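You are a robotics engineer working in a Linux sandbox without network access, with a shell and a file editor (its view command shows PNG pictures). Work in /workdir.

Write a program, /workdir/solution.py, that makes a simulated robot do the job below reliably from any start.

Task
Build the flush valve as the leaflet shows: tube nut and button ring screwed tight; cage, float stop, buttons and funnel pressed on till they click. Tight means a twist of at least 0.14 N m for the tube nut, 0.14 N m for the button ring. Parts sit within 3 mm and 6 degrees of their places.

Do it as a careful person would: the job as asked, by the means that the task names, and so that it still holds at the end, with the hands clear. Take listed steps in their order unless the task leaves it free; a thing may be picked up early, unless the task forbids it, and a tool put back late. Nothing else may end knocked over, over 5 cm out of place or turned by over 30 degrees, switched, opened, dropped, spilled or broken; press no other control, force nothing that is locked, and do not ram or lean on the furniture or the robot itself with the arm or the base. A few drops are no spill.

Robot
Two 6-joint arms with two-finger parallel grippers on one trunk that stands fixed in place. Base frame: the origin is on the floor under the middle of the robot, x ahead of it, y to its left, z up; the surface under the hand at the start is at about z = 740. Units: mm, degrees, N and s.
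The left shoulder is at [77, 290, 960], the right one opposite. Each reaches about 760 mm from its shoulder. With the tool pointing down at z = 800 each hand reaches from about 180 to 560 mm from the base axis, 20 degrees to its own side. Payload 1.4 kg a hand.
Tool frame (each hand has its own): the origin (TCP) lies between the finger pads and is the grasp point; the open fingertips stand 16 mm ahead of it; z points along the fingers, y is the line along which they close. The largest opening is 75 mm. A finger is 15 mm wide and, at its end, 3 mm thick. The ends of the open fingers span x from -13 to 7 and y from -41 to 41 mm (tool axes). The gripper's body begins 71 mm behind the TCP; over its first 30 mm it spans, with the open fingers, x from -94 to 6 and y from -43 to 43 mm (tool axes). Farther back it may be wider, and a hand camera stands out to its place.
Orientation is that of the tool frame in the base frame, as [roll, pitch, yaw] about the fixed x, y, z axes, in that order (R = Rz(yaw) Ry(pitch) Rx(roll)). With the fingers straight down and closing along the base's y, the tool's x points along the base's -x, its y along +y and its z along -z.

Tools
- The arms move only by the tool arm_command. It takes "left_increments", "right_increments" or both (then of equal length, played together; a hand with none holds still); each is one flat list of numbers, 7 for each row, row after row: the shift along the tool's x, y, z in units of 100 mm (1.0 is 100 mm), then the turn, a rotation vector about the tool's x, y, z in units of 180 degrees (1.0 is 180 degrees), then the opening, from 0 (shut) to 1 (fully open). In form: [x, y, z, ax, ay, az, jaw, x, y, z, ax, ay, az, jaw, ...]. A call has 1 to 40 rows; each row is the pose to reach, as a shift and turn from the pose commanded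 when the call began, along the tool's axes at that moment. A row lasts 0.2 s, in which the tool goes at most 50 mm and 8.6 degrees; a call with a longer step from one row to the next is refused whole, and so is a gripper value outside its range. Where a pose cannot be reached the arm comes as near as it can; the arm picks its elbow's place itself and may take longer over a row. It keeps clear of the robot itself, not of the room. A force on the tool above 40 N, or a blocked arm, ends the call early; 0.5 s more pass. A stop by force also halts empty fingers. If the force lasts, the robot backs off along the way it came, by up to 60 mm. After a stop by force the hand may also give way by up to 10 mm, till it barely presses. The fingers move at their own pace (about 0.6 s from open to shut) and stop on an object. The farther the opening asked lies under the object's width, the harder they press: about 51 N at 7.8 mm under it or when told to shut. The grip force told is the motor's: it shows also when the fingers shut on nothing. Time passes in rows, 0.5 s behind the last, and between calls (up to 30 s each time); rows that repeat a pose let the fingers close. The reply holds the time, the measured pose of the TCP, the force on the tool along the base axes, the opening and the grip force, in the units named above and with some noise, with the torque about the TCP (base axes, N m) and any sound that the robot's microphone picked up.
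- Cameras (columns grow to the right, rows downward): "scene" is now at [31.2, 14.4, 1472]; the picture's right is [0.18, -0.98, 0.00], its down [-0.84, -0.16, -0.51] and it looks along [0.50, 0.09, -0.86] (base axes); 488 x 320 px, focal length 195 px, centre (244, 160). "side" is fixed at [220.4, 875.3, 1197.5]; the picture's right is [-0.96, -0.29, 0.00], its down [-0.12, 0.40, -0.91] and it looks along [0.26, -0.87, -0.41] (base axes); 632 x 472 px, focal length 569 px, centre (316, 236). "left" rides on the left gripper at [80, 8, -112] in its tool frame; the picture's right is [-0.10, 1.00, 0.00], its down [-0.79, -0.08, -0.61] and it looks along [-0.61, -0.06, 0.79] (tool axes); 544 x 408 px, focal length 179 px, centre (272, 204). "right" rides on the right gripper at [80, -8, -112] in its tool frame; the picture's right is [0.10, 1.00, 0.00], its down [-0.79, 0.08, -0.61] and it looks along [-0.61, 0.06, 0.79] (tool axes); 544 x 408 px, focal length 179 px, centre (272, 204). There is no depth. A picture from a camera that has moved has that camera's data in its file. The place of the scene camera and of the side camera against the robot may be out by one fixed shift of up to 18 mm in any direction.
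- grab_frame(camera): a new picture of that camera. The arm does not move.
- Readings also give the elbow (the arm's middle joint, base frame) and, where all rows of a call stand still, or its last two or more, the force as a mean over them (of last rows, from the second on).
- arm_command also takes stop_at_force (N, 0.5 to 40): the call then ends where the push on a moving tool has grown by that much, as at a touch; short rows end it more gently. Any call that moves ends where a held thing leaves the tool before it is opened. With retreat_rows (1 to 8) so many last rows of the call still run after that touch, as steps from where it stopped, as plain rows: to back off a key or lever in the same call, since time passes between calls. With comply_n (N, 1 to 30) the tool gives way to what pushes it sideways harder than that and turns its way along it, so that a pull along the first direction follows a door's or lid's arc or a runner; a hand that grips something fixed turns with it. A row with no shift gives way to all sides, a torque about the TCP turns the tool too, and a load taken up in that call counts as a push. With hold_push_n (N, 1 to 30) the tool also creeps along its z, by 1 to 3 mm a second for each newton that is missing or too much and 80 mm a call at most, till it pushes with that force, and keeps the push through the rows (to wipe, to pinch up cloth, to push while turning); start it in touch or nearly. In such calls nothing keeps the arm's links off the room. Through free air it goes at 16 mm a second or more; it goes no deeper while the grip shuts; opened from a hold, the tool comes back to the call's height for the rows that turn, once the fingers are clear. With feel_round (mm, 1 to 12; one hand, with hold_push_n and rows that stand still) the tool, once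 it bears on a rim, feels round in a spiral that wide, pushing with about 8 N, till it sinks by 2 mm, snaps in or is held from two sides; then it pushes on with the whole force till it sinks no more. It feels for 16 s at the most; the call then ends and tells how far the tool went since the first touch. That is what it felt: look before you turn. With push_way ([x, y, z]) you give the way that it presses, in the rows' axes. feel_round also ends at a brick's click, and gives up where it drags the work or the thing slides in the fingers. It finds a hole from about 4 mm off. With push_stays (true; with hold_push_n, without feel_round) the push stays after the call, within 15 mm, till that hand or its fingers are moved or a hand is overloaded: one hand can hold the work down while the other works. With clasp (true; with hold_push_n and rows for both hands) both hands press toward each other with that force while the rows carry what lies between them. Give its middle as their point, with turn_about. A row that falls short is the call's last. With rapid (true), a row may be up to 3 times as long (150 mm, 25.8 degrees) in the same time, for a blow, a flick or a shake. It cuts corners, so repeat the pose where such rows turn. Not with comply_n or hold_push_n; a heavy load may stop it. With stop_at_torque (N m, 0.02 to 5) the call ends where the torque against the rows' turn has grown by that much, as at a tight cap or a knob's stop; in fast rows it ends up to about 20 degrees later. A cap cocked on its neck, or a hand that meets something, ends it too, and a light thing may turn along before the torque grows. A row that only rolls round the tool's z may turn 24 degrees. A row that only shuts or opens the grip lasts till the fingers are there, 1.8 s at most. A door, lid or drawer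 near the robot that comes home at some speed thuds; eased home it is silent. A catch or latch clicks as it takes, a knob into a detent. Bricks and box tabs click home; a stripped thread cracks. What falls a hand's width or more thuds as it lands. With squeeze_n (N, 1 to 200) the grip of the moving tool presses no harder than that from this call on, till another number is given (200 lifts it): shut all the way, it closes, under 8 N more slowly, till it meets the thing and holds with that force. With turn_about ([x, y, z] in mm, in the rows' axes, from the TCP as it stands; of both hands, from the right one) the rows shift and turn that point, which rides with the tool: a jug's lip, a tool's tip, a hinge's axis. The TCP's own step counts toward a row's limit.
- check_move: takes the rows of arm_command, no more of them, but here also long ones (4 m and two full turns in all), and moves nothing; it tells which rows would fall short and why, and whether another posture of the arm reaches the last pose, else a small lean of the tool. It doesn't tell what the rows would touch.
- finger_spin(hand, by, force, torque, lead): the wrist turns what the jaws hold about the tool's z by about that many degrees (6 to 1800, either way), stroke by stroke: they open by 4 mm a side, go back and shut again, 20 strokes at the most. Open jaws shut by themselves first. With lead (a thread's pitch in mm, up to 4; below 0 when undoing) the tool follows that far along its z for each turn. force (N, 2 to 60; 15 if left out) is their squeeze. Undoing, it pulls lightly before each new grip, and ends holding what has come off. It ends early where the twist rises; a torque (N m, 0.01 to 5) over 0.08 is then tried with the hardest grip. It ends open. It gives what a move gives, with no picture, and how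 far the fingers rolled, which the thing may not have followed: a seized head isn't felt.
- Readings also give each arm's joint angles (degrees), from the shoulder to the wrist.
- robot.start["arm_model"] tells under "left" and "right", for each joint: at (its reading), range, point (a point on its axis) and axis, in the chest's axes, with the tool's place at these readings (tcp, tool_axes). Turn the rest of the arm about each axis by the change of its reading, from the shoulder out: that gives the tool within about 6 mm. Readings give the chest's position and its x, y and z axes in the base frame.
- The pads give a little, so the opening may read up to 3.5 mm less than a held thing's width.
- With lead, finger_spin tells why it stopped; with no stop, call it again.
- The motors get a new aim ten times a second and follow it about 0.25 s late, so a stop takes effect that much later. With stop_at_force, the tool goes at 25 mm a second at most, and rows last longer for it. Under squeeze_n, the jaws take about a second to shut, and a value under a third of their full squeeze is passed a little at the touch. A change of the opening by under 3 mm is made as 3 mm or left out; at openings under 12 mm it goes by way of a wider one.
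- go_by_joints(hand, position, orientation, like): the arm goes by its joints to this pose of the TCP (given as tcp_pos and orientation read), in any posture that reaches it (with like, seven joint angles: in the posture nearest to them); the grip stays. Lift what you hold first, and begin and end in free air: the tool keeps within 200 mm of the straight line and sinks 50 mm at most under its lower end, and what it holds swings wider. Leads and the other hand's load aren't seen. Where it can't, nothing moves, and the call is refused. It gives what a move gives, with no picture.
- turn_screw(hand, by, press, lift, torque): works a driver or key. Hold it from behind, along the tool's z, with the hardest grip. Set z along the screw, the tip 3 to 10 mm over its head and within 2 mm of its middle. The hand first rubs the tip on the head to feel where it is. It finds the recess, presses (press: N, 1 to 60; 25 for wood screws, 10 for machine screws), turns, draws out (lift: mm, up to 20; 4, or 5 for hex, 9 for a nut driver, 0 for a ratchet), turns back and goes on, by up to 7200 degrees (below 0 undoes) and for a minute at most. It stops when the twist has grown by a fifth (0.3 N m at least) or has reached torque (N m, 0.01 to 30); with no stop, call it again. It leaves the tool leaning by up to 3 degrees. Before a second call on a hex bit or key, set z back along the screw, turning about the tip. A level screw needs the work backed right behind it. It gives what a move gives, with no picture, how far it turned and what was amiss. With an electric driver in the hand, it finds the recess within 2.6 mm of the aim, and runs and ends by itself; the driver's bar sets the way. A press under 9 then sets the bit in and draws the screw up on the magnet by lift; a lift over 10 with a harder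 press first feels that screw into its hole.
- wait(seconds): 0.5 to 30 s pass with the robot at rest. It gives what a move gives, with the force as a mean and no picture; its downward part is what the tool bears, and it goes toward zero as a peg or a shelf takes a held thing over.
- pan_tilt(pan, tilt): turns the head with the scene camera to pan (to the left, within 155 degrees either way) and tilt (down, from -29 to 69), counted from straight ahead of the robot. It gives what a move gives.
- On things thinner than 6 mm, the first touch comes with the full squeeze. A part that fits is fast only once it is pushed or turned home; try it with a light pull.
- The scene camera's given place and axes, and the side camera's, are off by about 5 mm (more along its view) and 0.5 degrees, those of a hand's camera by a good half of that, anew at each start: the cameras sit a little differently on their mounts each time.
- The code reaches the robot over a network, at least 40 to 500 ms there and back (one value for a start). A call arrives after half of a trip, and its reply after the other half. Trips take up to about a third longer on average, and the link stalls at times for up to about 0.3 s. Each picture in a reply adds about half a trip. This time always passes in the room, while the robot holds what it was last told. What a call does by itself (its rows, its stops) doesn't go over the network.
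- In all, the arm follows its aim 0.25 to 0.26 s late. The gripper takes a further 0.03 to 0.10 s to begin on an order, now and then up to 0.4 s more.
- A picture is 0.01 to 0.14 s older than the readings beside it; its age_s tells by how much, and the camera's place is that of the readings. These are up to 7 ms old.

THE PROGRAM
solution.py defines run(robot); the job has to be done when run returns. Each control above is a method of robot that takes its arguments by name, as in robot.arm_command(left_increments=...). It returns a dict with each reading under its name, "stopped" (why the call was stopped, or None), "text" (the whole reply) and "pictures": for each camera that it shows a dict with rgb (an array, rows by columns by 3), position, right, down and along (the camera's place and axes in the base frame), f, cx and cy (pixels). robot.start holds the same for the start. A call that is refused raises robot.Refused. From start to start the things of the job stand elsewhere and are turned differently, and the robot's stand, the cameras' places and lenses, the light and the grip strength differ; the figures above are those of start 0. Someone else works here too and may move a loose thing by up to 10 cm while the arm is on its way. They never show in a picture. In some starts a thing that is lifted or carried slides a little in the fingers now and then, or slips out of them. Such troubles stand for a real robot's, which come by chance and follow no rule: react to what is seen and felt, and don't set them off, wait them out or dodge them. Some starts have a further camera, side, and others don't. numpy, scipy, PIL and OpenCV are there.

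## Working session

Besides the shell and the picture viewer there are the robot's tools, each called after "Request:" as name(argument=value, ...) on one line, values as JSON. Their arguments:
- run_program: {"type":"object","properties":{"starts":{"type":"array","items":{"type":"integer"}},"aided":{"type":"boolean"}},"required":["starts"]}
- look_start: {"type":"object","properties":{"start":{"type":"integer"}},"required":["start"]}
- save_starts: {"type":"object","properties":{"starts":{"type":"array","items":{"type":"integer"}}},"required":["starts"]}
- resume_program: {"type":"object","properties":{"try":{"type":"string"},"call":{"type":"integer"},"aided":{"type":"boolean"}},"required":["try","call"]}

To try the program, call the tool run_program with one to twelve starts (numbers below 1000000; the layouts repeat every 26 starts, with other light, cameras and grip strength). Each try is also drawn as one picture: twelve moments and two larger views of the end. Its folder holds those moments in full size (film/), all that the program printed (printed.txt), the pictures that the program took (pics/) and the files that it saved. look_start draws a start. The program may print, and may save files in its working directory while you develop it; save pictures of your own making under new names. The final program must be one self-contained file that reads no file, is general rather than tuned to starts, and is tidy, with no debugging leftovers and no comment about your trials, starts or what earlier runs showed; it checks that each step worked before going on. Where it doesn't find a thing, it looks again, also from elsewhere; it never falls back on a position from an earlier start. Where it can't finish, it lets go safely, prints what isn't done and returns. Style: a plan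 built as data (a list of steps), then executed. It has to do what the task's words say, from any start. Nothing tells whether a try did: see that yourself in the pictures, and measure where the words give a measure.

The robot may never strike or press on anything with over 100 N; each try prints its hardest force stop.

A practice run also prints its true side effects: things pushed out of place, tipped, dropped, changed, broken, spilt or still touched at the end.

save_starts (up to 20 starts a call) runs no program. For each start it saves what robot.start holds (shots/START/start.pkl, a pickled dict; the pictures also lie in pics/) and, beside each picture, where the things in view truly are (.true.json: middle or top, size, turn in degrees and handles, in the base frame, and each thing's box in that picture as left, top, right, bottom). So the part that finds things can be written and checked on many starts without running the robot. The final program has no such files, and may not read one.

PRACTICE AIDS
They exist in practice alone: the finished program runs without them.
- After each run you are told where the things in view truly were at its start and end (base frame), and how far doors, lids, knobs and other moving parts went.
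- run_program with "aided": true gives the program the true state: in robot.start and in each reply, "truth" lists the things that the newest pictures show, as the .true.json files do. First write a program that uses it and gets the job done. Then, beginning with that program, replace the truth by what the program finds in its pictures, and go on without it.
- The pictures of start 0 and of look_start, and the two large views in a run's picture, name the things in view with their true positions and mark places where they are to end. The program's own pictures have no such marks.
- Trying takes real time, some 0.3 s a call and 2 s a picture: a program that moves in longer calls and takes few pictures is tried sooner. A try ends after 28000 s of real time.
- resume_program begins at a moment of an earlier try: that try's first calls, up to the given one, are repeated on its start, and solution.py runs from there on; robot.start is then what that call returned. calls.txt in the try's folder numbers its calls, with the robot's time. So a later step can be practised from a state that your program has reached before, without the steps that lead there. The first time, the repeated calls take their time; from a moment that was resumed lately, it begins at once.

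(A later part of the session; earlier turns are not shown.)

```bash
cd /workdir && cat src/h_find.py
```

```text
# ---------------------------------------------------------------- finding things

TABLE_HALF = np.array([357, 710.0])
TABLE_TOP = Solid(box((-357, 357), (-710, 710), (-1, 0)))
WALLS = Solid(box((365, 600), (-1000, 1000), (0, 900)), box((-600, 600), (-1100, -810), (0, 900)))
LEAFLET = Solid(Block([(x + t, y, z) for x, z in ((0, 0), (138, 263)) for y in (-210, 210) for t in (0, 4)]))
LEAFLET_ROOM = Solid(Block([(x, y, z) for x, z in ((-6, 0), (136, 272), (155, 272), (200, 0)) for y in (-222, 222)]))
UNSEEN = Solid(box((150, 900), (-800, 800), (-200, 6)))       # lifted to the height of the parts not yet found
LOOKOUTS = (290, 470, 30, 5), (450, 420, 0, 25), (300, 280, -10, 0), (470, 250, -25, 25), (440, 60, -10, 25), (300, 60, -30, 0)
SPOTS = np.mgrid[200:761:70, -630:631:70, TABLE:TABLE + 1].reshape(3, -1).T
SURE = 1.5


def overhead(picture):
    """The picture as a camera in the same place would take it if it looked straight down, at 4 mm a pixel."""
    eye = picture.stated[:3, 3]
    v, u = np.mgrid[:330, :560]
    ground = np.dstack([1400.0 - 4 * v, 1120.0 - 4 * u, 0 * u + TABLE])
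    return Picture(dict(rgb=picture.sample(picture.rgb, picture.project(carry(inv(picture.stated), ground))),
                        f=(eye[2] - TABLE) / 4, cx=(1122 - eye[1]) / 4, cy=(1402 - eye[0]) / 4, position=eye,
                        right=[0, -1, 0], down=[-1, 0, 0], along=[0, 0, -1]))


def locate(picture, camera, solid, colour, guesses, reach, screens=()):
    """Slides each guessed pose over the table by up to reach pixels; returns pairs of score and pose, best first."""
    found = []
    for T in guesses:
        edges = picture.edges(camera, solid, T, screens)
        if edges:
            (score, offset), = peaks(picture.scores(edges, colour, reach), 1)
            middle = carry(T, edges.points.mean(0))
            moved = picture.on_level(camera, picture.project(carry(inv(camera), middle)) + offset, middle[2])
            found.append((score * min(1, 0.3 + edges.seen), shift(*moved - middle) @ T))
    return sorted(found, key=lambda pair: -pair[0])


def find_furniture(picture):
    """The poses of the table and of the leaflet on it, and the worse of their scores."""
    top = overhead(picture)

    def best(solid, colour, guesses, reach, yaws):
        score, T = locate(top, top.stated, solid, colour, guesses, reach)[0]
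        for _ in range(2):
            score, T = locate(top, top.stated, solid, colour, T @ turn('z', yaws), 8)[0]
        return score, T

    guesses = shift(600, 0, TABLE) @ turn('z', np.arange(-60, 61, 2))
    score, table = best(TABLE_TOP, 'wood', guesses, 65, np.arange(-1, 1.1, 0.5))
    guesses = [table @ shift(x, y) @ turn('z', yaw) for x in (0, 150) for y in range(-450, 451, 150) for yaw in (-8, -3, 3, 8)]
    second, leaflet = best(LEAFLET, 'white', guesses, 35, np.arange(-4, 4.1))
    return table, leaflet, min(score, second)


def bare(picture, camera, screens):
    """Where in the picture the screens leave the nearer part of the table in sight."""
    width, height = picture.extent
    P = picture.on_level(camera, np.mgrid[1.5:width:4, 1.5:height:4].T, TABLE)
    points, eye = P.reshape(-1, 3), camera[:3, 3]
    free = norm(points - eye, axis=1) < 650
    for solid, T in screens:
        free[free] = ~solid.hides(carry(inv(T), points[free]), carry(inv(T), eye))
    return cv2.erode(np.kron(free.reshape(P.shape[:2]), np.ones((4, 4))).astype(np.uint8), np.ones((5, 5))) > 0


def patches(mask):
    """The pixels of each patch in a mask."""
    count, labels, stats, _ = cv2.connectedComponentsWithStats(
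        cv2.morphologyEx(mask.astype(np.uint8), cv2.MORPH_CLOSE, np.ones((3, 3))))
    return [np.argwhere(labels == k)[:, ::-1] for k in range(1, count) if 15 < stats[k, cv2.CC_STAT_AREA] < 25000]


def sighting(picture, camera, name, patch, screens):
    """The resting pose in which a part best explains a patch of its colour, with its score."""
    solid, best = SHAPES[name], (0, None)

    def silhouette(T):
        return cv2.convexHull(picture.project(carry(inv(camera) @ T, solid.extremes)).astype(np.float32))

    area = cv2.contourArea(cv2.convexHull(patch.astype(np.int32)))
    for rank, rest in enumerate(rests(name)):
        spot = picture.on_level(camera, patch.mean(0), carry(rest, solid.middle)[2])
        turned = name in KEYED or lying(rest)
        guesses = shift(*spot[:2]) @ turn('z', np.arange(0, 360, 15) if turned else [0]) @ rest
        guesses = [T for T in guesses if 0.15 < area / cv2.contourArea(silhouette(T)) < 3]
        reach = int(0.7 * solid.radius * picture.focal / norm(spot - camera[:3, 3])) + 4
        for _, T in locate(picture, camera, solid, COLOUR[name], guesses, reach, screens)[:1 + 2 * turned]:
            middle = shift(*carry(T, solid.middle))
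            guesses = middle @ turn('z', np.arange(-8, 9, 4) if turned else [0]) @ inv(middle) @ T
            for score, T in locate(picture, camera, solid, COLOUR[name], guesses, 3 + reach // 8, screens)[:1]:
                outline = silhouette(T)
                covered = np.mean([cv2.pointPolygonTest(outline, tuple(map(float, pixel)), True) > -2.5
                                   for pixel in patch[::len(patch) // 40 + 1]])
                score *= min(1, 0.2 + covered) * (1 if rank == 0 else 0.91 if turned else 0.85)
                best = max(best, (score, T), key=lambda pair: pair[0])
    return best


def alike(name, A, B):
    """Whether two poses of a part may be two sightings of the same."""
    axis, middle = 0 if name in KEYED else 2, SHAPES[name].middle
    agree = A[:3, axis] @ B[:3, axis]
    return norm(carry(A, middle) - carry(B, middle)) < 45 and (abs(agree) if name in REVERSIBLE else agree) > 0.8


def overlap(name, T, other, S):
    return clearance(SHAPES[name], T[None], [(SHAPES[other], S)])[0] < 0 or (
        norm(carry(T, SHAPES[name].middle)[:2] - carry(S, SHAPES[other].middle)[:2]) < 25)


class Finder(Scene):
    """Finds the parts, and notices when one is no longer where it was."""

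    def __init__(self, robot):
        super().__init__(robot)
        self.trust = dict.fromkeys(SHAPES, 0.0)     # how much speaks for each part's being where it is believed to be
        self.clues = []                             # sightings of the parts in doubt: name, pose and weight
        self.covered = np.zeros(len(SPOTS))         # how well each spot on the table has been searched
        self.unproven = set()                       # parts that may rest the other way round than believed
        self.viewpoint = np.zeros(3)

    def loose(self, name):
        return name not in self.belief or self.family(name) == [name] and not self.root(name)

    def unsure(self):
        return [name for name in SHAPES if self.trust[name] < SURE and self.loose(name)]

    def lose(self, name):
        """Gives up where a part was; the search for it begins there."""
        self.covered = norm(SPOTS[:, :2] - self.belief[name][:2, 3], axis=1) / 150
        self.belief.forget(name)
        self.trust[name] = 0.0

    def inside_table(self, points):
        """How far inside the table's edges each point (x, y) is."""
        return (TABLE_HALF - abs((points - self.table[:2, 3]) @ self.table[:2, :2])).min(-1)

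    def settle(self, name):
        """Takes in that a part rests on the table."""
        belief = self.belief
        rest = min(rests(name), key=lambda R: abs(tilt(R) - tilt(belief[name])))
        if lying(rest):
            belief.pin(name, lambda T: T[2, 2:] - rest[2, 2:], [0.002, 0.1])
        else:
            belief.pin(name, lambda T: T[2, [0, 1, 3]] - rest[2, [0, 1, 3]], [0.001, 0.001, 0.1])

    def doubt(self, name):
        """How a part, with what it sits on, may have slid on the table."""
        while self.belief.parent[name]:
            name = self.belief.parent[name]
        return name, spread([4, 4, 0.1], [0.1, 0.1, 6])

    def look(self, hand, *doubts):
        """Loose parts that new viewpoints should show and don't come into doubt."""
        rating, eye = super().look(hand, *doubts), self.belief[hand + ' camera'][:3, 3]
        if norm(eye - self.viewpoint) > 60:
            self.viewpoint = eye
            for name, (edges, share) in rating.items():
                if self.loose(name) and edges.seen > 0.8 and edges.size > 15:
                    self.trust[name] = min(self.trust[name] + share - FAIR, SURE + 0.9)
        return rating

    def discover(self, picture, hand):
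        """Searches a picture for the parts in doubt, and puts each where all sightings together speak most for it."""
        belief, unsure = self.belief, self.unsure()
        self.study(picture, hand)
        camera = belief[hand + ' camera']
        screens = (self.arm_solids(hand, self.arms.joints(hand))[:2] + self.other_arm(hand) + [(LEAFLET, self.leaflet)]
                   + [(SHAPES[name], belief[name]) for name in self.parts() if name not in unsure])
        free = bare(picture, camera, screens)
        X = carry(inv(camera), SPOTS)
        pixels = picture.project(X)
        self.covered += picture.inside(pixels, 15) * picture.sample(np.float32(free), pixels) * (250 / norm(X, axis=1)) ** 2
        for name in unsure:
            for patch in patches((picture.tint(COLOUR[name]) > 0.5) & free):
                if self.inside_table(picture.on_level(camera, patch.mean(0), TABLE + 10)[:2]) > -25:
                    score, T = sighting(picture, camera, name, patch, screens)
                    if score > 0.4:
                        self.clues.append((name, T, (score - 0.35) * min(300 / norm((T - camera)[:3, 3]), 1.6)))
        self.clues = [clue for clue in self.clues if clue[0] in unsure]
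        rated = [(sum(w for other, S, w in self.clues if other == name and alike(name, S, T)), weight, name, T)
                 for name, T, weight in self.clues]
        placed = {name: belief[name] for name in self.parts() if name not in unsure}
        for total, _, name, T in sorted(rated, key=lambda row: (-round(row[0], 3), -row[1])):
            if name not in placed and not any(overlap(name, T, *other) for other in placed.items()):
                placed[name], self.trust[name] = T, total
        for name in unsure:
            if name in belief and not (name in placed and alike(name, belief[name], placed[name])):
                belief.forget(name)
            if name in placed and name not in belief:
                belief.put(name, hand + ' camera', inv(camera) @ placed[name], spread(15, 8))
                belief.attach(name, None)
                self.settle(name)
                if tilt(placed[name]) > 20:
                    self.unproven.add(name)
            self.trust[name] *= name in placed
        rating = self.study(picture, hand)
        for name in unsure:
            if name not in rating or rating[name][1] < 0.5:
                self.trust[name] = min(self.trust[name], SURE - 0.01)
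        return rating

    def furnish(self, unseen=()):
        """Sets the fixed obstacles, with a lid over the table as high as the tallest of the unseen parts."""
        heights = [np.ptp(SHAPES[name].corners, axis=0)[[1, 2]].max() for name in unseen]
        self.fixtures = [(UNSEEN, shift(z=TABLE + height)) for height in sorted(heights)[-1:]]
        if self.table is not None:
            self.fixtures += [(WALLS, self.table), (LEAFLET_ROOM, self.leaflet)]

    def survey(self):
        """Finds the furniture with the head's camera and the parts with the hands' cameras."""
        belief = self.belief
        self.furnish(self.unsure())
        for hand in SIDE:
            self.park(hand)
        views = []
        for pan, down_by in ((0, 58), (12, 52), (-12, 52)):
            self.robot.pan_tilt(pan=pan, tilt=down_by)
            picture = self.frame('scene')
            views.append((*find_furniture(picture), picture))
            if views[-1][2] > 0.45:
                break
        self.table, self.leaflet, _, overview = max(views, key=lambda view: view[2])
        for hand, side in SIDE.items():
            for x, y, heading, lean in LOOKOUTS:
                self.furnish(SHAPES)
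                with suppress(NoWay):
                    self.travel(hand, shift(x, y * side, 940) @ down(heading * side, lean))
                    self.scan(hand)
            self.park(hand)
        belief.put('head', None, overview.stated, spread(14, 1.2))
        solids = {name: (SHAPES[name], COLOUR[name]) for name in self.parts()}
        overview.stated = align(belief, overview, 'head', solids, lambda *_: [])[0]['head']
        self.table, self.leaflet, _ = find_furniture(overview)

    def scan(self, hand):
        picture = self.shoot(hand)
        self.calibrate(hand, picture)
        self.discover(picture, hand)

    def approach(self, point, merit, distances, but=()):
        """Takes either hand to where it sees a point; returns that hand, or None."""
        for hand in sorted(SIDE, key=lambda hand: norm(point[:2] - shoulder(hand)[:2])):
            for crowded in (True, False):
                if not self.busy(hand) and self.go_and_see(hand, point, merit, distances=distances, but=but):
                    return hand
                if crowded and norm((self.belief[OTHER[hand]][:3, 3] - point)[:2]) < 250:
                    self.park(OTHER[hand])
        return None

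    def search(self):
        """Looks at the parts in doubt from new sides, and over the table for the missing, till all are known."""
        belief, visits = self.belief, dict.fromkeys(SHAPES, 0)
        for _ in range(36):
            unsure = self.unsure()
            self.furnish(unsure)
            if not unsure:
                break
            name = min(unsure, key=lambda name: visits[name] + 2.5 * (name not in belief))
            visits[name] += 1
            if name in belief and (visits[name] < 4 or visits[name] % 2):
                point = carry(belief[name], SHAPES[name].middle)
            else:
                point = SPOTS[(self.covered + 99 * (self.inside_table(SPOTS[:, :2]) < 0)).argmin()]
                self.covered += 0.7 * (norm(SPOTS - point, axis=1) < 80)
            side = unit(self.random.normal(size=2))
            hand = self.approach(point, lambda way: 0.4 * way[:, :2] @ side - 2 * abs(way[:, 2] - 0.8), (160, 210, 270, 340), unsure)
            if hand:
                self.scan(hand)
            if visits[name] == 3 and self.trust[name] < 0.4 and name in belief:
                self.clues = [clue for clue in self.clues if clue[0] != name]
                belief.forget(name)
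        self.furnish()
        if self.unsure():
            raise Trouble('cannot find: ' + ', '.join(self.unsure()))

    def hollowness(self, name, top):
        """How much one end of a knob looks like the one with the bore, or None if it can't be seen."""
        profile, belief = SHAPES[name].pieces[0].profile, self.belief
        bore, (radius, height) = profile[1, 0], profile.max(0)
        outward = belief[name][:3, 2] * (1 if top else -1)
        hand = self.approach(carry(belief[name], [0, 0, height * top]), lambda way: 3 * (way @ outward).clip(None, 0.85),
                             (130, 160, 200), [name])
        if hand and self.sees(hand, name):
            picture, M = self.shoot(hand), inv(belief[hand + ' camera']) @ belief[name]
            if unit(-M[:3, 3]) @ M[:3, 2] * (1 if top else -1) > 0.4:
                a = np.linspace(0, 2 * np.pi, 24, endpoint=False)
                inner, outer = (picture.sample(picture.rgb, picture.project(carry(
                    M, np.c_[r * np.cos(a), r * np.sin(a), 0 * a + height * top]))) for r in (0.45 * bore, (bore + radius) / 2))
                face = np.median(outer, axis=0)
                return np.median(norm(inner - face, axis=1)) / (norm(face) + 30)
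        return None

    def check_ends(self, name):
        """Makes sure, from close by, which way round a part rests."""
        belief = self.belief
        if name in KNOBS:
            up = belief[name][2, 2]
            top, bottom = (self.hollowness(name, end) if up * (1 if end else -1) > -0.5 else None for end in (True, False))
            top, bottom = (0.12 if value is None else value for value in (top, bottom))
            if top > bottom:
                middle = shift(*SHAPES[name].middle)
                belief.local[name] = belief[name] @ middle @ turn('x', 180) @ inv(middle)
        else:
            self.trust[name] = 0.0
            self.search()
        self.unproven.discard(name)

    def family(self, name):
        """A part and those that are put together with it."""
        return [other for other in self.parts() if self.doubt(other)[0] == self.doubt(name)[0]]

    def likeness(self, rating, name):
        """How well a picture bears out a part and its family."""
        seen = [rating[other] for other in self.family(name) if other in rating]
        return np.average([share for _, share in seen], weights=[edges.weight.sum() for edges, _ in seen]) if seen else 0

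    def sees(self, hand, name):
        """Whether a new picture shows the part about where it is believed to be; the belief follows it that far."""
        picture, belief = self.shoot(hand), self.belief
        base, doubt = self.doubt(name)
        best = self.likeness(self.study(picture, hand, (base, doubt)), name), belief.copy()
        if best[0] > FAIR:
            return True
        before, turned = belief.copy(), base in KEYED or lying(belief[base])
        for yaw in (0, -15, 15, -30, 30) if turned else (0,):
            belief.become(before.copy())
            middle = shift(*carry(belief[base], SHAPES[base].middle))
            belief.local[base] = middle @ turn('z', yaw) @ inv(middle) @ belief[base]
            belief.loosen(base, spread([30, 30, 0.1], [0.1, 0.1, 8]))
            best = max(best, (self.likeness(self.study(picture, hand), name), belief.copy()), key=lambda pair: pair[0])
        belief.become(best[1] if best[0] > 0.55 else before)
        return best[0] > 0.55
```

```bash
cd /workdir && cat src/i_skills.py
```

```text
# ---------------------------------------------------------------- handling parts

WORK_ROOM = Solid(box((-100, 135), (-70, 70), (-10, 300)), box((-120, 180), (-115, 115), (33, 300)))
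CARRYING_GRIP, HARDEST_GRIP = 35, 200


def pairing(name, pick, place):
    """The best grasp for both ends of a move: its merit, its index and the index of its heading at the pick."""
    total = pick + (place if name in KEYED else place.max(1, keepdims=True))
    return total.max(), *np.unravel_index(total.argmax(), total.shape)


class Handler(Finder):
    """Picks parts up and puts them down."""

    def __init__(self, robot):
        super().__init__(robot)
        self.whim = 0.0         # chance in the choice of grasps, so that a new attempt differs from the last

    def level(self, name):
        """A part's pose; a round part is turned about its axis till its x points ahead, or down if it lies."""
        T = self.belief[name]
        return T if name in KEYED else T @ turn('z', 180 + bearing(T[2, :2]) if lying(T) else bearing(T[0, :2]))

    def merits(self, name, T, spare=6, rise=40, strict=True):
        """For each hand, the merit of every grasp and heading on the part at T."""
        obstacles, count = self.standing([name]), len(grasps(name)[0])
        return {hand: self.grasp_merits(hand, name, T, spare, rise, obstacles, strict)
                + self.whim * self.random.normal(size=(count, 1)) for hand in SIDE}

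    # ------------------------------------------------------------ room on the table

    def free_spots(self, name, lasting):
        """Spots with room for a part, in turn within reach of both hands and of each; lasting ones spare the site."""
        spots = np.mgrid[200:620:15, -570:571:15].reshape(2, -1).T.astype(float)
        points = np.c_[spots, np.full(len(spots), TABLE + 8)]
        gaps = [solid.distance(carry(inv(T), points)) - 12 * (carry(T, solid.extremes)[:, 2].max() > TABLE + 40)
                for solid, T in self.standing([name]) + [(WORK_ROOM, self.site)] * lasting]
        gap = np.min(gaps + [self.inside_table(spots) + 15], axis=0)
        gap -= norm(SHAPES[name].extremes[:, :2], axis=1).max()
        merit = np.where(gap > 12, gap.clip(0, 45), -np.inf) - norm(spots - self.belief[name][:2, 3], axis=1) / 30
        reach = np.array([norm(spots - shoulder(hand)[:2], axis=1) for hand in SIDE])
        left, right = (abs(reach - 360) - 50).clip(0)
        both, chosen = (reach.max(0) - 450).clip(0) / 2 + (280 - reach.min(0)).clip(0), []
        for cost in (both, left, right, both, left, right):
            for k in best_first(merit - cost)[:1]:
                chosen.append(spots[k])
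                merit[norm(spots - spots[k], axis=1) < 70] = -np.inf
        return chosen

    def stages(self, name, lasting=False):
        """Free poses for a part on the table, in batches: standing, then lying or turned."""
        spots, (upright, *others) = self.free_spots(name, lasting), rests(name)
        turned = [upright] if name in KEYED else [R for R in others if lying(R)]
        yield [shift(*spot) @ R for spot in spots for R in [upright] + [R for R in others if not lying(R)] * lasting]
        yield [shift(*spot) @ turn('z', yaw) @ R for spot in spots[:3] for R in turned for yaw in range(0, 360, 45)]

    def crowding(self, site):
        """The parts that lie where the valve would stand at that site."""
        return [name for name in self.parts() if name != 'foot' and not self.belief.parent[name]
                and WORK_ROOM.distance(carry(inv(site) @ self.belief[name], SHAPES[name].extremes)).min() < 0]

    def choose_site(self):
        """Where the foot shall stand: across the robot, with the socket well within reach of one hand."""
        options = []
        for hand, side in SIDE.items():
            for x, y in np.mgrid[280:501:15, 30:241:15].reshape(2, -1).T:
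                site = shift(x, y * side, TABLE) @ turn('z', 90 * side)
                near = norm(carry(site, [SOCKET_X, 0, 0])[:2] - shoulder(hand)[:2])
                far = norm(site[:2, 3] - shoulder(OTHER[hand])[:2])
                if (290 < near < 385 and self.inside_table(carry(site, SHAPES['foot'].corners)[:, :2]).min() > 25
                        and clearance(WORK_ROOM, site[None], self.fixtures)[0] > 0):
                    options.append((abs(near - 330) / 25 + max(far - 450, 0) / 50 + len(self.crowding(site)), site))
        if not options:
            raise Trouble('there is no room on the table')
        return min(options, key=lambda option: option[0])[1]

    # ------------------------------------------------------------ taking

    def miss(self, hand, T):
        return (self.belief[hand] - T)[:3, 3]

    def grasp_pose(self, name, grasp, heading):
        """Where the tool has to be to grasp the part as it is now believed to rest."""
        T = self.level(name)
        if name not in KEYED and tilt(T) < 20:
            T = shift(*carry(T, [0, 0, grasp.height])) @ shift(z=-grasp.height)
        return T @ grasp.tool(heading)

    def close_on(self, hand, name, grasp, heading, squeeze):
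        """Brings the open hand down round a part and shuts it."""
        arms = self.arms
        for _ in range(4):
            arms.line(hand, self.grasp_pose(name, grasp, heading), mm=16)
            seen = self.sees(hand, name)
            miss = self.miss(hand, self.grasp_pose(name, grasp, heading))
            if not seen or norm(miss) > 15 or (abs(miss) < [1.3, 1.3, 1.5]).all():
                break
        if not seen or norm(miss) > 4:
            self.trust[name] *= seen
            raise Trouble('the %s hand does not get round the %s' % (hand, name))
        self.held[hand] = name, grasp
        arms.grip(hand, 0, squeeze)
        if not -6 < arms.opening(hand) - grasp.width < 2:
            raise Trouble('the fingers missed the %s' % name)

    def seize(self, hand, name, grasp, heading, squeeze, spare=6):
        """Goes to a part, makes sure that it is still there, and shuts the hand on it."""
        arms, target = self.arms, self.grasp_pose(name, grasp, heading)
        over = carry(self.belief[name], SHAPES[name].extremes)[:, 2].max() - target[2, 3] + 16
        arms.jaw[hand] = grasp.opening(spare)
        self.make_way(hand, [target, shift(z=40) @ target], grasp.opening(spare))
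        self.travel(hand, lifted(target, min(over + 14, 60)))
        if not any(self.sees(hand, name) for _ in range(2)):
            self.trust[name] = 0.0
            raise Trouble('the %s is not where it was' % name)
        target = self.grasp_pose(name, grasp, heading)
        if norm(self.miss(hand, target)[:2]) > 2.5:
            arms.line(hand, lifted(target, min(over + 4, 55)))
        self.close_on(hand, name, grasp, heading, squeeze)

    def take(self, hand, name, grasp):
        """Takes in that the fingers have centred the part and now carry it."""
        belief = self.belief
        belief.attach(name, hand)
        belief.loosen(name, spread([0.4, 2, 0.3], [2, 0.6, 0.6 if name in KEYED else 2]), grasp.pads)
        belief.pin(name, lambda T: np.r_[carry(T, [0, 0, grasp.height])[1], T[1, 2]], [0.2, 0.01])

    def pick(self, hand, name, grasp, heading):
        self.seize(hand, name, grasp, heading, SQUEEZE.get(name, CARRYING_GRIP))
        self.take(hand, name, grasp)
        self.arms.line(hand, shift(z=30) @ self.belief[hand], mm=20)
        self.check_held(hand)

    def check_held(self, hand, viewers=(), doubts=()):
        """Looks at the part in the fingers, allowing for its having slid."""
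        name, grasp = self.held[hand]
        if self.arms.opening(hand) < grasp.width - 7:
            raise Trouble('the %s has slipped out of the fingers' % name)
        for viewer in (hand, *viewers):
            self.look(viewer, (name, spread([4, 0.2, 4], [0.5, 6, 1]), grasp.pads), *doubts)

    # ------------------------------------------------------------ putting down

    def tool_for(self, name, T):
        """The tool's pose that puts the held part at T."""
        return T @ inv(self.belief.local[name])

    def best_turn(self, hand, T, rise):
        """The merit and the turn about its axis with which the held part is best put at T."""
        name, grasp = self.held[hand]
        turns = turn('z', np.zeros(1) if name in KEYED else np.arange(0, 360, 5.0))
        poses = self.tool_for(name, shift(z=2.5) @ T @ turns)
        merit = self.ease_of(hand, poses, self.standing(), grasp.opening(4), rise, strict=False)
        return merit.max(), turns[merit.argmax()]

    def spin_for(self, hand, T, rise):
        merit, spin = self.best_turn(hand, T, rise)
        if not np.isfinite(merit):
            raise Trouble('the %s cannot be put there as it is held' % self.held[hand][0])
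        return spin

    def carry_to(self, hand, T):
        name, grasp = self.held[hand]
        self.make_way(hand, [self.tool_for(name, T)])
        self.travel(hand, self.tool_for(name, T))
        self.belief.loosen(name, spread([0.5, 0.1, 0.5], [0.1, 1, 0.1]), grasp.pads)

    def let_go(self, hand, rise=35):
        arms = self.arms
        arms.line(hand, self.belief[hand], hold=2)
        arms.grip(hand, self.held.pop(hand)[1].opening(4))
        arms.line(hand, lifted(self.belief[hand], rise), mm=20)

    def put_down(self, hand, T):
        arms, belief, name = self.arms, self.belief, self.held[hand][0]
        T = T @ self.spin_for(hand, T, 40)
        self.carry_to(hand, shift(z=25) @ T)
        self.check_held(hand)
        arms.line(hand, self.tool_for(name, shift(z=6) @ T), mm=16)
        arms.line(hand, self.tool_for(name, shift(z=-2.5) @ T), mm=4, touch=True)
        belief.attach(name, None)
        belief.loosen(name, spread([1, 1, 2], 2))
        self.settle(name)
        self.let_go(hand)
        if not self.sees(hand, name):
            self.trust[name] = 0.0
            raise Trouble('the %s does not rest as it was put down' % name)

    def put_aside(self, hand):
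        """Puts the held part down wherever that is easiest."""
        for batch in self.stages(self.held[hand][0]):
            rated = [(self.best_turn(hand, T, 40)[0], T) for T in batch]
            merit, T = max(rated, key=lambda option: option[0], default=(-np.inf, None))
            if np.isfinite(merit):
                return self.put_down(hand, T)
        raise Trouble('there is no place to put the %s down' % self.held[hand][0])

    # ------------------------------------------------------------ whole moves

    def next_move(self, name, goals):
        """The first move on the best way to one of the goals, by way of the table if need be.

        A goal is a pose (None for the part's seat) with its merits.  Returns the hand, the grasp, its heading, the pose
        to take the part to, and whether that is a goal.
        """
        start, staged = self.merits(name, self.level(name)), []
        nodes = ends = [(T, merits, 0.0) for T, merits in goals]
        for batch in ([], *self.stages(name)):
            staged += [(T, self.merits(name, T)) for T in batch]
            for _ in range(2):
                nodes = ends + [(T, m, max(worth + pairing(name, m[h], n[h])[0] - 3 for _, n, worth in nodes for h in SIDE))
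                                for T, m in staged]
            total, hand, T, merits, worth = max(((worth + pairing(name, start[h], m[h])[0], h, T, m, worth)
                                                 for T, m, worth in nodes for h in SIDE), key=lambda option: option[0])
            if total > (-16 if batch else -8):
                break
        if not np.isfinite(total):
            raise Trouble('no grasp brings the %s nearer to its place' % name)
        _, k, heading = pairing(name, start[hand], merits[hand])
        return hand, grasps(name)[0][k], HEADINGS[heading], T, worth == 0

    def fetch(self, name, goals):
        """Leaves the part in a hand that can take it to one of the goals(); returns that hand and goal."""
        for _ in range(4):
            if name in self.unproven:
                self.check_ends(name)
            hand, grasp, heading, T, last = self.next_move(name, goals())
            self.pick(hand, name, grasp, heading)
            if last:
                return hand, T
            self.put_down(hand, T)
        raise Trouble('the %s does not get into a good grasp' % name)

    def move(self, name, poses):
        """Takes a part to one of these poses on the table."""
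        self.put_down(*self.fetch(name, lambda: [(T, self.merits(name, T)) for T in poses]))

    def clear_away(self, name):
        """Takes a part off the site, if it can be done, in the way that it rests or upright."""
        rest = tilt(self.belief[name])
        self.move(name, [T for batch in self.stages(name, lasting=True) for T in batch
                         if tilt(T) < 1 or abs(tilt(T) - rest) < 10][:14])
```

```bash
cd /workdir && cat src/j_build.py; cat exp_all.py; cat lg.sh fk.sh
```

```text
# ---------------------------------------------------------------- building

@dataclass(frozen=True)
class Fit:
    """A part, the part on which it sits, and its seat (x, z) there.

    stops are the heights over the seat at which it meets something, each with the play that it has there.
    """
    part: str
    base: str
    seat: tuple
    stops: tuple
    finish: str = 'rest'

    @property
    def clear(self):
        """The height over the seat at which the part is free of everything."""
        return self.stops[0][0] + 10 * (self.part == 'nut')


SHOVED = 'foot', spread([4, 4, 0.1], [0.3, 0.3, 5])
PUSHES = 8, 15, 20, 24, 28, 31, 34
SCREW_STEP, PITCH, LIMIT = 3, 2.0, [0.4]


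class Builder(Handler):
    """Puts parts together."""

    def __init__(self, robot):
        super().__init__(robot)
        self.fast = set()       # the parts that have clicked or are tight

    def seat(self, fit, height=0.0):
        T = self.belief[fit.base] @ shift(fit.seat[0], 0, fit.seat[1] + height)
        if fit.part == 'cover':
            T = T @ turn('z', bearing(carry(inv(T) @ self.belief['tube'], [0, 0, 130])))
        return T

    def offset(self, fit):
        """The part's pose seen from its seat."""
        return inv(self.seat(fit)) @ self.belief[fit.part]

    def height(self, fit):
        return self.offset(fit)[2, 3]

    def stray(self, fit):
        """How far the part's mouth, or the cover's eye, is aside from where it has to pass."""
        points = np.array([[0, 0, 0]] + [[SOCKET_X, 0, 8]] * (fit.part == 'cover'))
        return norm((carry(self.offset(fit), points) - points)[:, :2], axis=1).max()

    def goal(self, fit):
        """The merits of the grasps for putting the part on; one that has to click is held nearly from above."""
        unfit = [[-np.inf if not g.mounts else -(g.lean / 25) ** 4 * (fit.finish == 'click')] for g in grasps(fit.part)[0]]
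        return {hand: merit + unfit for hand, merit in self.merits(fit.part, self.seat(fit), 4, fit.clear + 15).items()}

    def watch(self, hand, fit, poses):
        """Puts the other hand's camera where it sees the joint from the side, across this hand's own view.

        Returns the hands that watch.
        """
        viewer, belief = OTHER[hand], self.belief
        point = self.seat(fit, fit.stops[-1][0] + 4)[:3, 3]
        own = unit((carry(poses[-1], belief.local[hand + ' camera'][:3, 3]) - point)[:2])
        arm = [solid for T in poses for solid in self.arm_solids(hand, belief.reach(hand, T))]
        below = ['foot'] + [name for name in self.parts() if norm(belief[name][:2, 3] - point[:2]) < 15]

        def merit(towards):
            across = abs(unit(towards[:, :2]) @ [own[1], -own[0]])
            return 1.5 * across.clip(0, 0.8) - 1.5 * (abs(towards[:, 2] - 0.3) - 0.12).clip(0)

        if self.go_and_see(viewer, point, merit, but=below, arm=arm):
            return [viewer]
        self.make_way(hand, poses)
        return []

    def jostle(self, fit, grasp):
        """Allows for what a touch between the parts may have done."""
        self.belief.loosen('foot', spread([0.7, 0.7, 0.02], [0.05, 0.05, 0.7]))
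        self.belief.loosen(fit.part, spread([0.3, 0.05, 0.3], [0.3, 1, 0.2]), grasp.pads)
        if fit.part == 'nut':
            self.belief.loosen('tube', spread(0.05, [0.4, 0.4, 0]))

    def bring_on(self, hand, fit):
        """Lowers the held part past each of its stops; returns the hands that watch."""
        arms, grasp, top = self.arms, self.held[hand][1], fit.clear + 15
        spin = self.spin_for(hand, self.seat(fit), top)

        def tool(height):
            return self.tool_for(fit.part, self.seat(fit, height) @ spin)

        self.carry_to(hand, self.seat(fit, top) @ spin)
        viewers = self.watch(hand, fit, [tool(0), tool(top)])
        self.check_held(hand, viewers, [SHOVED])
        for height, play in fit.stops:
            for _ in range(6):
                for _ in range(3):
                    arms.line(hand, tool(height + 3.5), mm=8)
                    self.check_held(hand, viewers, [SHOVED])
                    if self.stray(fit) < 0.6 * play:
                        break
                arms.line(hand, tool(height - 7.5), mm=2.5, hold=2, touch=True)
                self.jostle(fit, grasp)
                self.check_held(hand, viewers, [SHOVED])
                threaded = fit.finish == 'screw' and height == fit.stops[-1][0]
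                if self.height(fit) < height + (2 if threaded else -3):
                    break
            else:
                raise Trouble('the %s does not go on' % fit.part)
        return viewers

    def lower(self, hand, fit):
        """Slides the held part down to its seat."""
        grasp, spin = self.held[hand][1], turn('z', bearing(self.offset(fit)[:2, 0]))
        for _ in range(3):
            before = self.height(fit)
            through = self.arms.line(hand, self.tool_for(fit.part, self.seat(fit, -2) @ spin), mm=5, touch=True,
                                     stop_at_force=7, may_stop=True)
            if through or before - self.height(fit) < 2:
                break
        self.jostle(fit, grasp)

    def press(self, hand, fit):
        """Presses the held part home, harder and harder till it clicks."""
        arms = self.arms
        q, point, force = arms.commanded(hand), self.belief.local[fit.part][:3, 3], 0
        arms.grip(hand, 0, HARDEST_GRIP)
        for push in PUSHES:
            if 'snap' in arms.heard or not arms.bear(hand, q, point, np.linspace(force, push, 3)[1:], may_stop=True):
                break
            force = push
        if force:
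            arms.bear(hand, arms.joints(hand), point, np.linspace(force, 0, 5)[1:] * arms.loaded[hand], hold=1)
        if 'snap' in arms.heard:
            self.fast.add(fit.part)
        self.jostle(fit, self.held[hand][1])

    def leave(self, hand, fit, viewers=()):
        """Lets go of a part that is on its base, and looks how it sits."""
        belief = self.belief
        spin = turn('z', bearing((inv(belief[fit.base]) @ belief[fit.part])[:2, 0]))
        height = max(self.height(fit), 0)
        belief.put(fit.part, fit.base, shift(fit.seat[0], 0, fit.seat[1] + height) @ spin, spread([0.4, 0.4, 2], 1))
        self.let_go(hand, rise=25)
        for viewer in (hand, *viewers):
            self.look(viewer, SHOVED, (fit.part, spread([0.1, 0.1, 3 + height], 0.1)))

    def regrip(self, fit):
        """Takes a part that is on its base from above; returns the hand."""
        merits = self.merits(fit.part, self.level(fit.part), 4, 25, strict=False)
        steep = np.array([[-(g.lean / 15) ** 2] for g in grasps(fit.part)[0]])
        hand = max(SIDE, key=lambda h: (merits[h] + steep).max())
        merit, k, heading = pairing(fit.part, merits[hand], steep)
        if not np.isfinite(merit):
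            raise Trouble('the %s cannot be gripped in its place' % fit.part)
        grasp = grasps(fit.part)[0][k]
        self.seize(hand, fit.part, grasp, HEADINGS[heading], SQUEEZE.get(fit.part, CARRYING_GRIP), 4)
        self.take(hand, fit.part, grasp)
        return hand

    def stroke(self, fit):
        """The hand, the grasp and the headings, clockwise, of the longest turn on the part where it is."""
        T, every, options = shift(*self.belief[fit.part][:3, 3]), grasps(fit.part)[0], []
        for hand, merit in self.merits(fit.part, T, 6, 12).items():
            for k in np.flatnonzero((np.isfinite(merit).sum(1) > 1) & (not self.busy(hand))):
                q = self.belief.reach(hand, T @ every[k].tool(HEADINGS))
                for first in range(len(HEADINGS)):
                    worth, i = 0, first
                    while merit[k, i] > -6 and abs(q[i] - q[min(i + 1, first)]).max() < 40 and first - i < 11:
                        worth, i = worth + 1 / (1 - 0.4 * min(merit[k, i], 0)), i - 1
                    if first - i > 2:
                        options.append((worth, hand, every[k], HEADINGS[first] - np.arange(0, 15 * (first - i - 1) + 1, SCREW_STEP)))
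        if not options:
            raise Trouble('there is no room to turn the %s' % fit.part)
        return max(options, key=lambda option: option[0])[1:]

    def hold_foot(self, hand, poses):
        """Grips the foot by its rod, clear of the other hand at these poses."""
        arm = [solid for q in self.belief.reach(OTHER[hand], poses) for solid in self.arm_solids(OTHER[hand], q, 60)]
        holds = [Grasp(lean, 42, 16, 4, x=ROD_X) for lean in range(-60, 61, 5)]
        merit = self.ease_of(hand, self.belief['foot'] @ np.array([g.tool(HEADINGS) for g in holds]), self.standing(),
                             holds[0].opening(6), 70, arm=arm)
        for k, heading in zip(*np.unravel_index(best_first(merit)[:1], merit.shape)):
            self.seize(hand, 'foot', holds[k], HEADINGS[heading], HARDEST_GRIP)

    def twist(self, hand, fit, headings):
        """Turns the gripped part through the headings, pushing so that the foot keeps still; tells if it got tight."""
        arms, grasp, push = self.arms, self.held[hand][1], 6 if self.busy(OTHER[hand]) else 20
        point = grasp.pads[:3, 3]
        q = arms.lead(hand, self.belief.reach(hand, self.grasp_pose(fit.part, grasp, headings)))
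        arms.bear(hand, q[0], point, np.linspace(0, push, 5)[1:], hold=0)
        arms.bear(hand, q[:3], point, push)
        for k in range(3, len(q), 3):
            arms.bear(hand, q[k:k + 3], point, push)
            if arms.load(hand)[5] > LIMIT[0] or 'crack' in arms.heard:
                arms.bear(hand, q[k - 2], point, np.linspace(push, 0, 5)[1:])
                return True
        arms.bear(hand, q[-1], point, np.linspace(push, 0, 5)[1:])
        return False

    def screw(self, fit):
        """Turns the part stroke by stroke till it is tight."""
        arms, belief, planned, turned = self.arms, self.belief, None, 0
        while turned < 1450 and fit.part not in self.fast:
            if planned is None or (abs(log(inv(planned) @ belief['foot'])) > spread(8, 10)).any():
                hand, grasp, headings = self.stroke(fit)
                poses = self.grasp_pose(fit.part, grasp, headings[::5])
                if fit.part == 'nut' and not self.busy(OTHER[hand]):
                    self.hold_foot(OTHER[hand], np.r_[poses, lifted(poses[:1], 60)])
                self.make_way(hand, poses, grasp.opening(6))
                self.seize(hand, fit.part, grasp, headings[0], HARDEST_GRIP)
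                planned = belief['foot']
            else:
                arms.jaw[hand] = grasp.opening(6)
                arms.follow(hand, lifted(self.grasp_pose(fit.part, grasp, headings[::-1]), 12), mm=20)
                self.sees(hand, fit.part)
                self.close_on(hand, fit.part, grasp, headings[0], HARDEST_GRIP)
            if self.twist(hand, fit, headings):
                self.fast.add(fit.part)
            self.let_go(hand, 12)
            turned += headings[0] - headings[-1]
            sunk = min(PITCH * (headings[0] - headings[-1]) / 360, self.height(fit))
            belief.local[fit.part] = shift(z=-sunk) @ belief.local[fit.part]
            belief.loosen('foot', spread([2, 2, 0.02], [0.05, 0.05, 3]))
            belief.loosen(fit.part, spread([0.1, 0.1, 0.3], 0.3))
            self.sees(hand, fit.part)
        if self.busy(OTHER[hand]):
            self.let_go(OTHER[hand])
            self.sees(OTHER[hand], 'foot')

    def mount(self, fit):
        """Puts a part on and makes it fast, going on from where an earlier attempt has left it."""
        belief, viewers = self.belief, []
        self.arms.heard = ''
        if belief.parent[fit.part] != fit.base:
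            hand, _ = self.fetch(fit.part, lambda: [(None, self.goal(fit))])
            viewers = self.bring_on(hand, fit)
        else:
            hand = fit.finish != 'screw' and self.regrip(fit)
        if hand:
            if fit.finish == 'click':
                self.press(hand, fit)
            elif fit.finish == 'rest':
                self.lower(hand, fit)
            self.leave(hand, fit, viewers)
        if fit.finish == 'screw':
            self.screw(fit)
        if fit.finish != 'rest' and fit.part not in self.fast:
            raise Trouble('the %s %s' % (fit.part, 'is not tight' if fit.finish == 'screw' else 'has not clicked'))
        if fit.finish == 'rest' and self.height(fit) > 2.2:
            raise Trouble('the %s sits too high' % fit.part)
        belief.pin(fit.part, lambda T: T[2, 3:] - fit.seat[1], [0.3])

    def prepare(self):
        """Stands the foot where both hands can work on it, with room round it."""
        if self.site is None:
            self.site = self.choose_site()
        for name in self.crowding(self.site):
            self.clear_away(name)
        if (abs(log(inv(self.site) @ self.belief['foot'])) > spread(15, 12)).any():
            self.move('foot', [self.site])

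    def free_hands(self, fit=None):
        """Gets rid of what the hands hold: a part that is on its base stays there, another goes back on the table."""
        arms, belief = self.arms, self.belief
        for hand, (name, grasp) in list(self.held.items()):
            arms.grip(hand, 0, SQUEEZE.get(name, CARRYING_GRIP))
            gone = arms.opening(hand) < grasp.width - 7
            lined_up = fit and fit.part == name and self.stray(fit) < 5
            if belief.parent[name] != hand:
                self.let_go(hand)
                self.trust[name] *= not gone
            elif lined_up and (gone or self.height(fit) < fit.stops[0][0] - 3):
                self.leave(hand, fit)
            elif gone:
                self.lose(name)
                self.unproven.add(name)
                self.let_go(hand)
            else:
                arms.line(hand, shift(z=20) @ belief[hand], mm=10)
                self.put_aside(hand)

    def attempt(self, action, *fit):
        """Tries a step several times; each new try begins with empty hands and a look for what is in doubt."""
        for count in range(6):
            self.whim = 0.5 * min(count, 2)
            try:
                self.free_hands(*fit)
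                if count > 1:
                    for hand in SIDE:
                        self.park(hand)
                if self.table is not None:
                    self.search()
                return action(*fit)
            except Trouble as trouble:
                print('Trouble:', trouble)
        raise Trouble('gave up')


PLAN = [
    Fit('tube', 'foot', (SOCKET_X, 16), ((18, 1.1),)),
    Fit('nut', 'tube', (0, 8), ((116, 1.2), (7, 1)), 'screw'),
    Fit('seal', 'foot', (0, 16), ((56, 1.4),)),
    Fit('piston', 'foot', (0, 30), ((42, 1.4),)),
    Fit('ring float', 'piston', (0, 4), ((64, 2),)),
    Fit('cage', 'foot', (0, 16), ((82, 4), (8, 1.5)), 'click'),
    Fit('side float', 'foot', (ROD_X, 50), ((50, 1.4),)),
    Fit('float stop', 'foot', (ROD_X, 90), ((10, 1.6),), 'click'),
    Fit('cover', 'cage', (0, 92), ((34, 1.4), (8, 2))),
    Fit('button ring', 'cover', (0, 14), ((8, 0.8),), 'screw'),
    Fit('small button', 'cover', (GREEN_X, 22), ((9, 1.5),), 'click'),
    Fit('large button', 'cover', (BLUE_X, 22), ((9, 1.5),), 'click'),
    Fit('funnel', 'tube', (0, 124), ((10, 1),), 'click'),
]
import sys; sys.path.insert(0,'/workdir')
from harness import *
N=13
def run(robot):
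    S=begin(robot); B=S.belief
    try:
        quick_start(S,number())
        S.site=S.choose_site()
        for n in S.crowding(S.site): S.clear_away(n)
        S.move('foot',[S.site]); S.save('foot')
        for fit in PLAN[:N]:
            S.focus=fit; S.mount(fit); S.save(fit.part)
    except Exception: S.save('fail'); P(traceback.format_exc()); print(traceback.format_exc()[-200:])
#!/bin/bash
# lg.sh run from to : compact log
sed -n "/$2/,/$3/p" runs/$1/log.txt | sed -E 's/(left|right) joints allow.*//; s/\| foot.*//; s/ cpu [0-9.]+//; s/in hand.*//; s/ +/ /g; s/ T\([^)]*\) moved/ mv/; s/(-?[0-9]+\.[0-9])[0-9]* /\1 /g' | grep -vE '> (fetch|next_move|travel|close_on)|< (fetch|bring_on)' | awk '/^ ?[0-9.]+ look/{printf "%s",$0; getline; if ($0 ~ / mv /) {sub(/^ ?[0-9.]+/,""); print " ::"$0} else {print ""; print}; next} {print}' | cut -c1-${4:-220}
#!/bin/bash
# fake runs over layouts
python3 -c "import dv"
printf '%s\n' "$@" | xargs -P2 -I{} sh -c 'python3 tfake.py {} >/dev/null 2>&1'
for s in "$@"; do echo "== $s $(grep -E '< choose_site' /tmp/fk/x_start$s/log.txt | cut -c22-38) $(grep -E '< next_move|> mount|> move|Error|Trouble:|NoWay:|< watch \(\)|STROKE' /tmp/fk/x_start$s/log.txt | sed -E 's/^ *[0-9.]+ //; s/> (mount|move) ([a-z]+ ?[a-z]*).*/|\2/; s/< next_move \((.)[a-z]+,G\(h[0-9.]+ l([-0-9]+)\),[-0-9.]+,(.).*/\1\2\3/; s/N$//; s/np.float64//g; s/< watch.*/NW/' | tr '\n' ' ')"; done
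```

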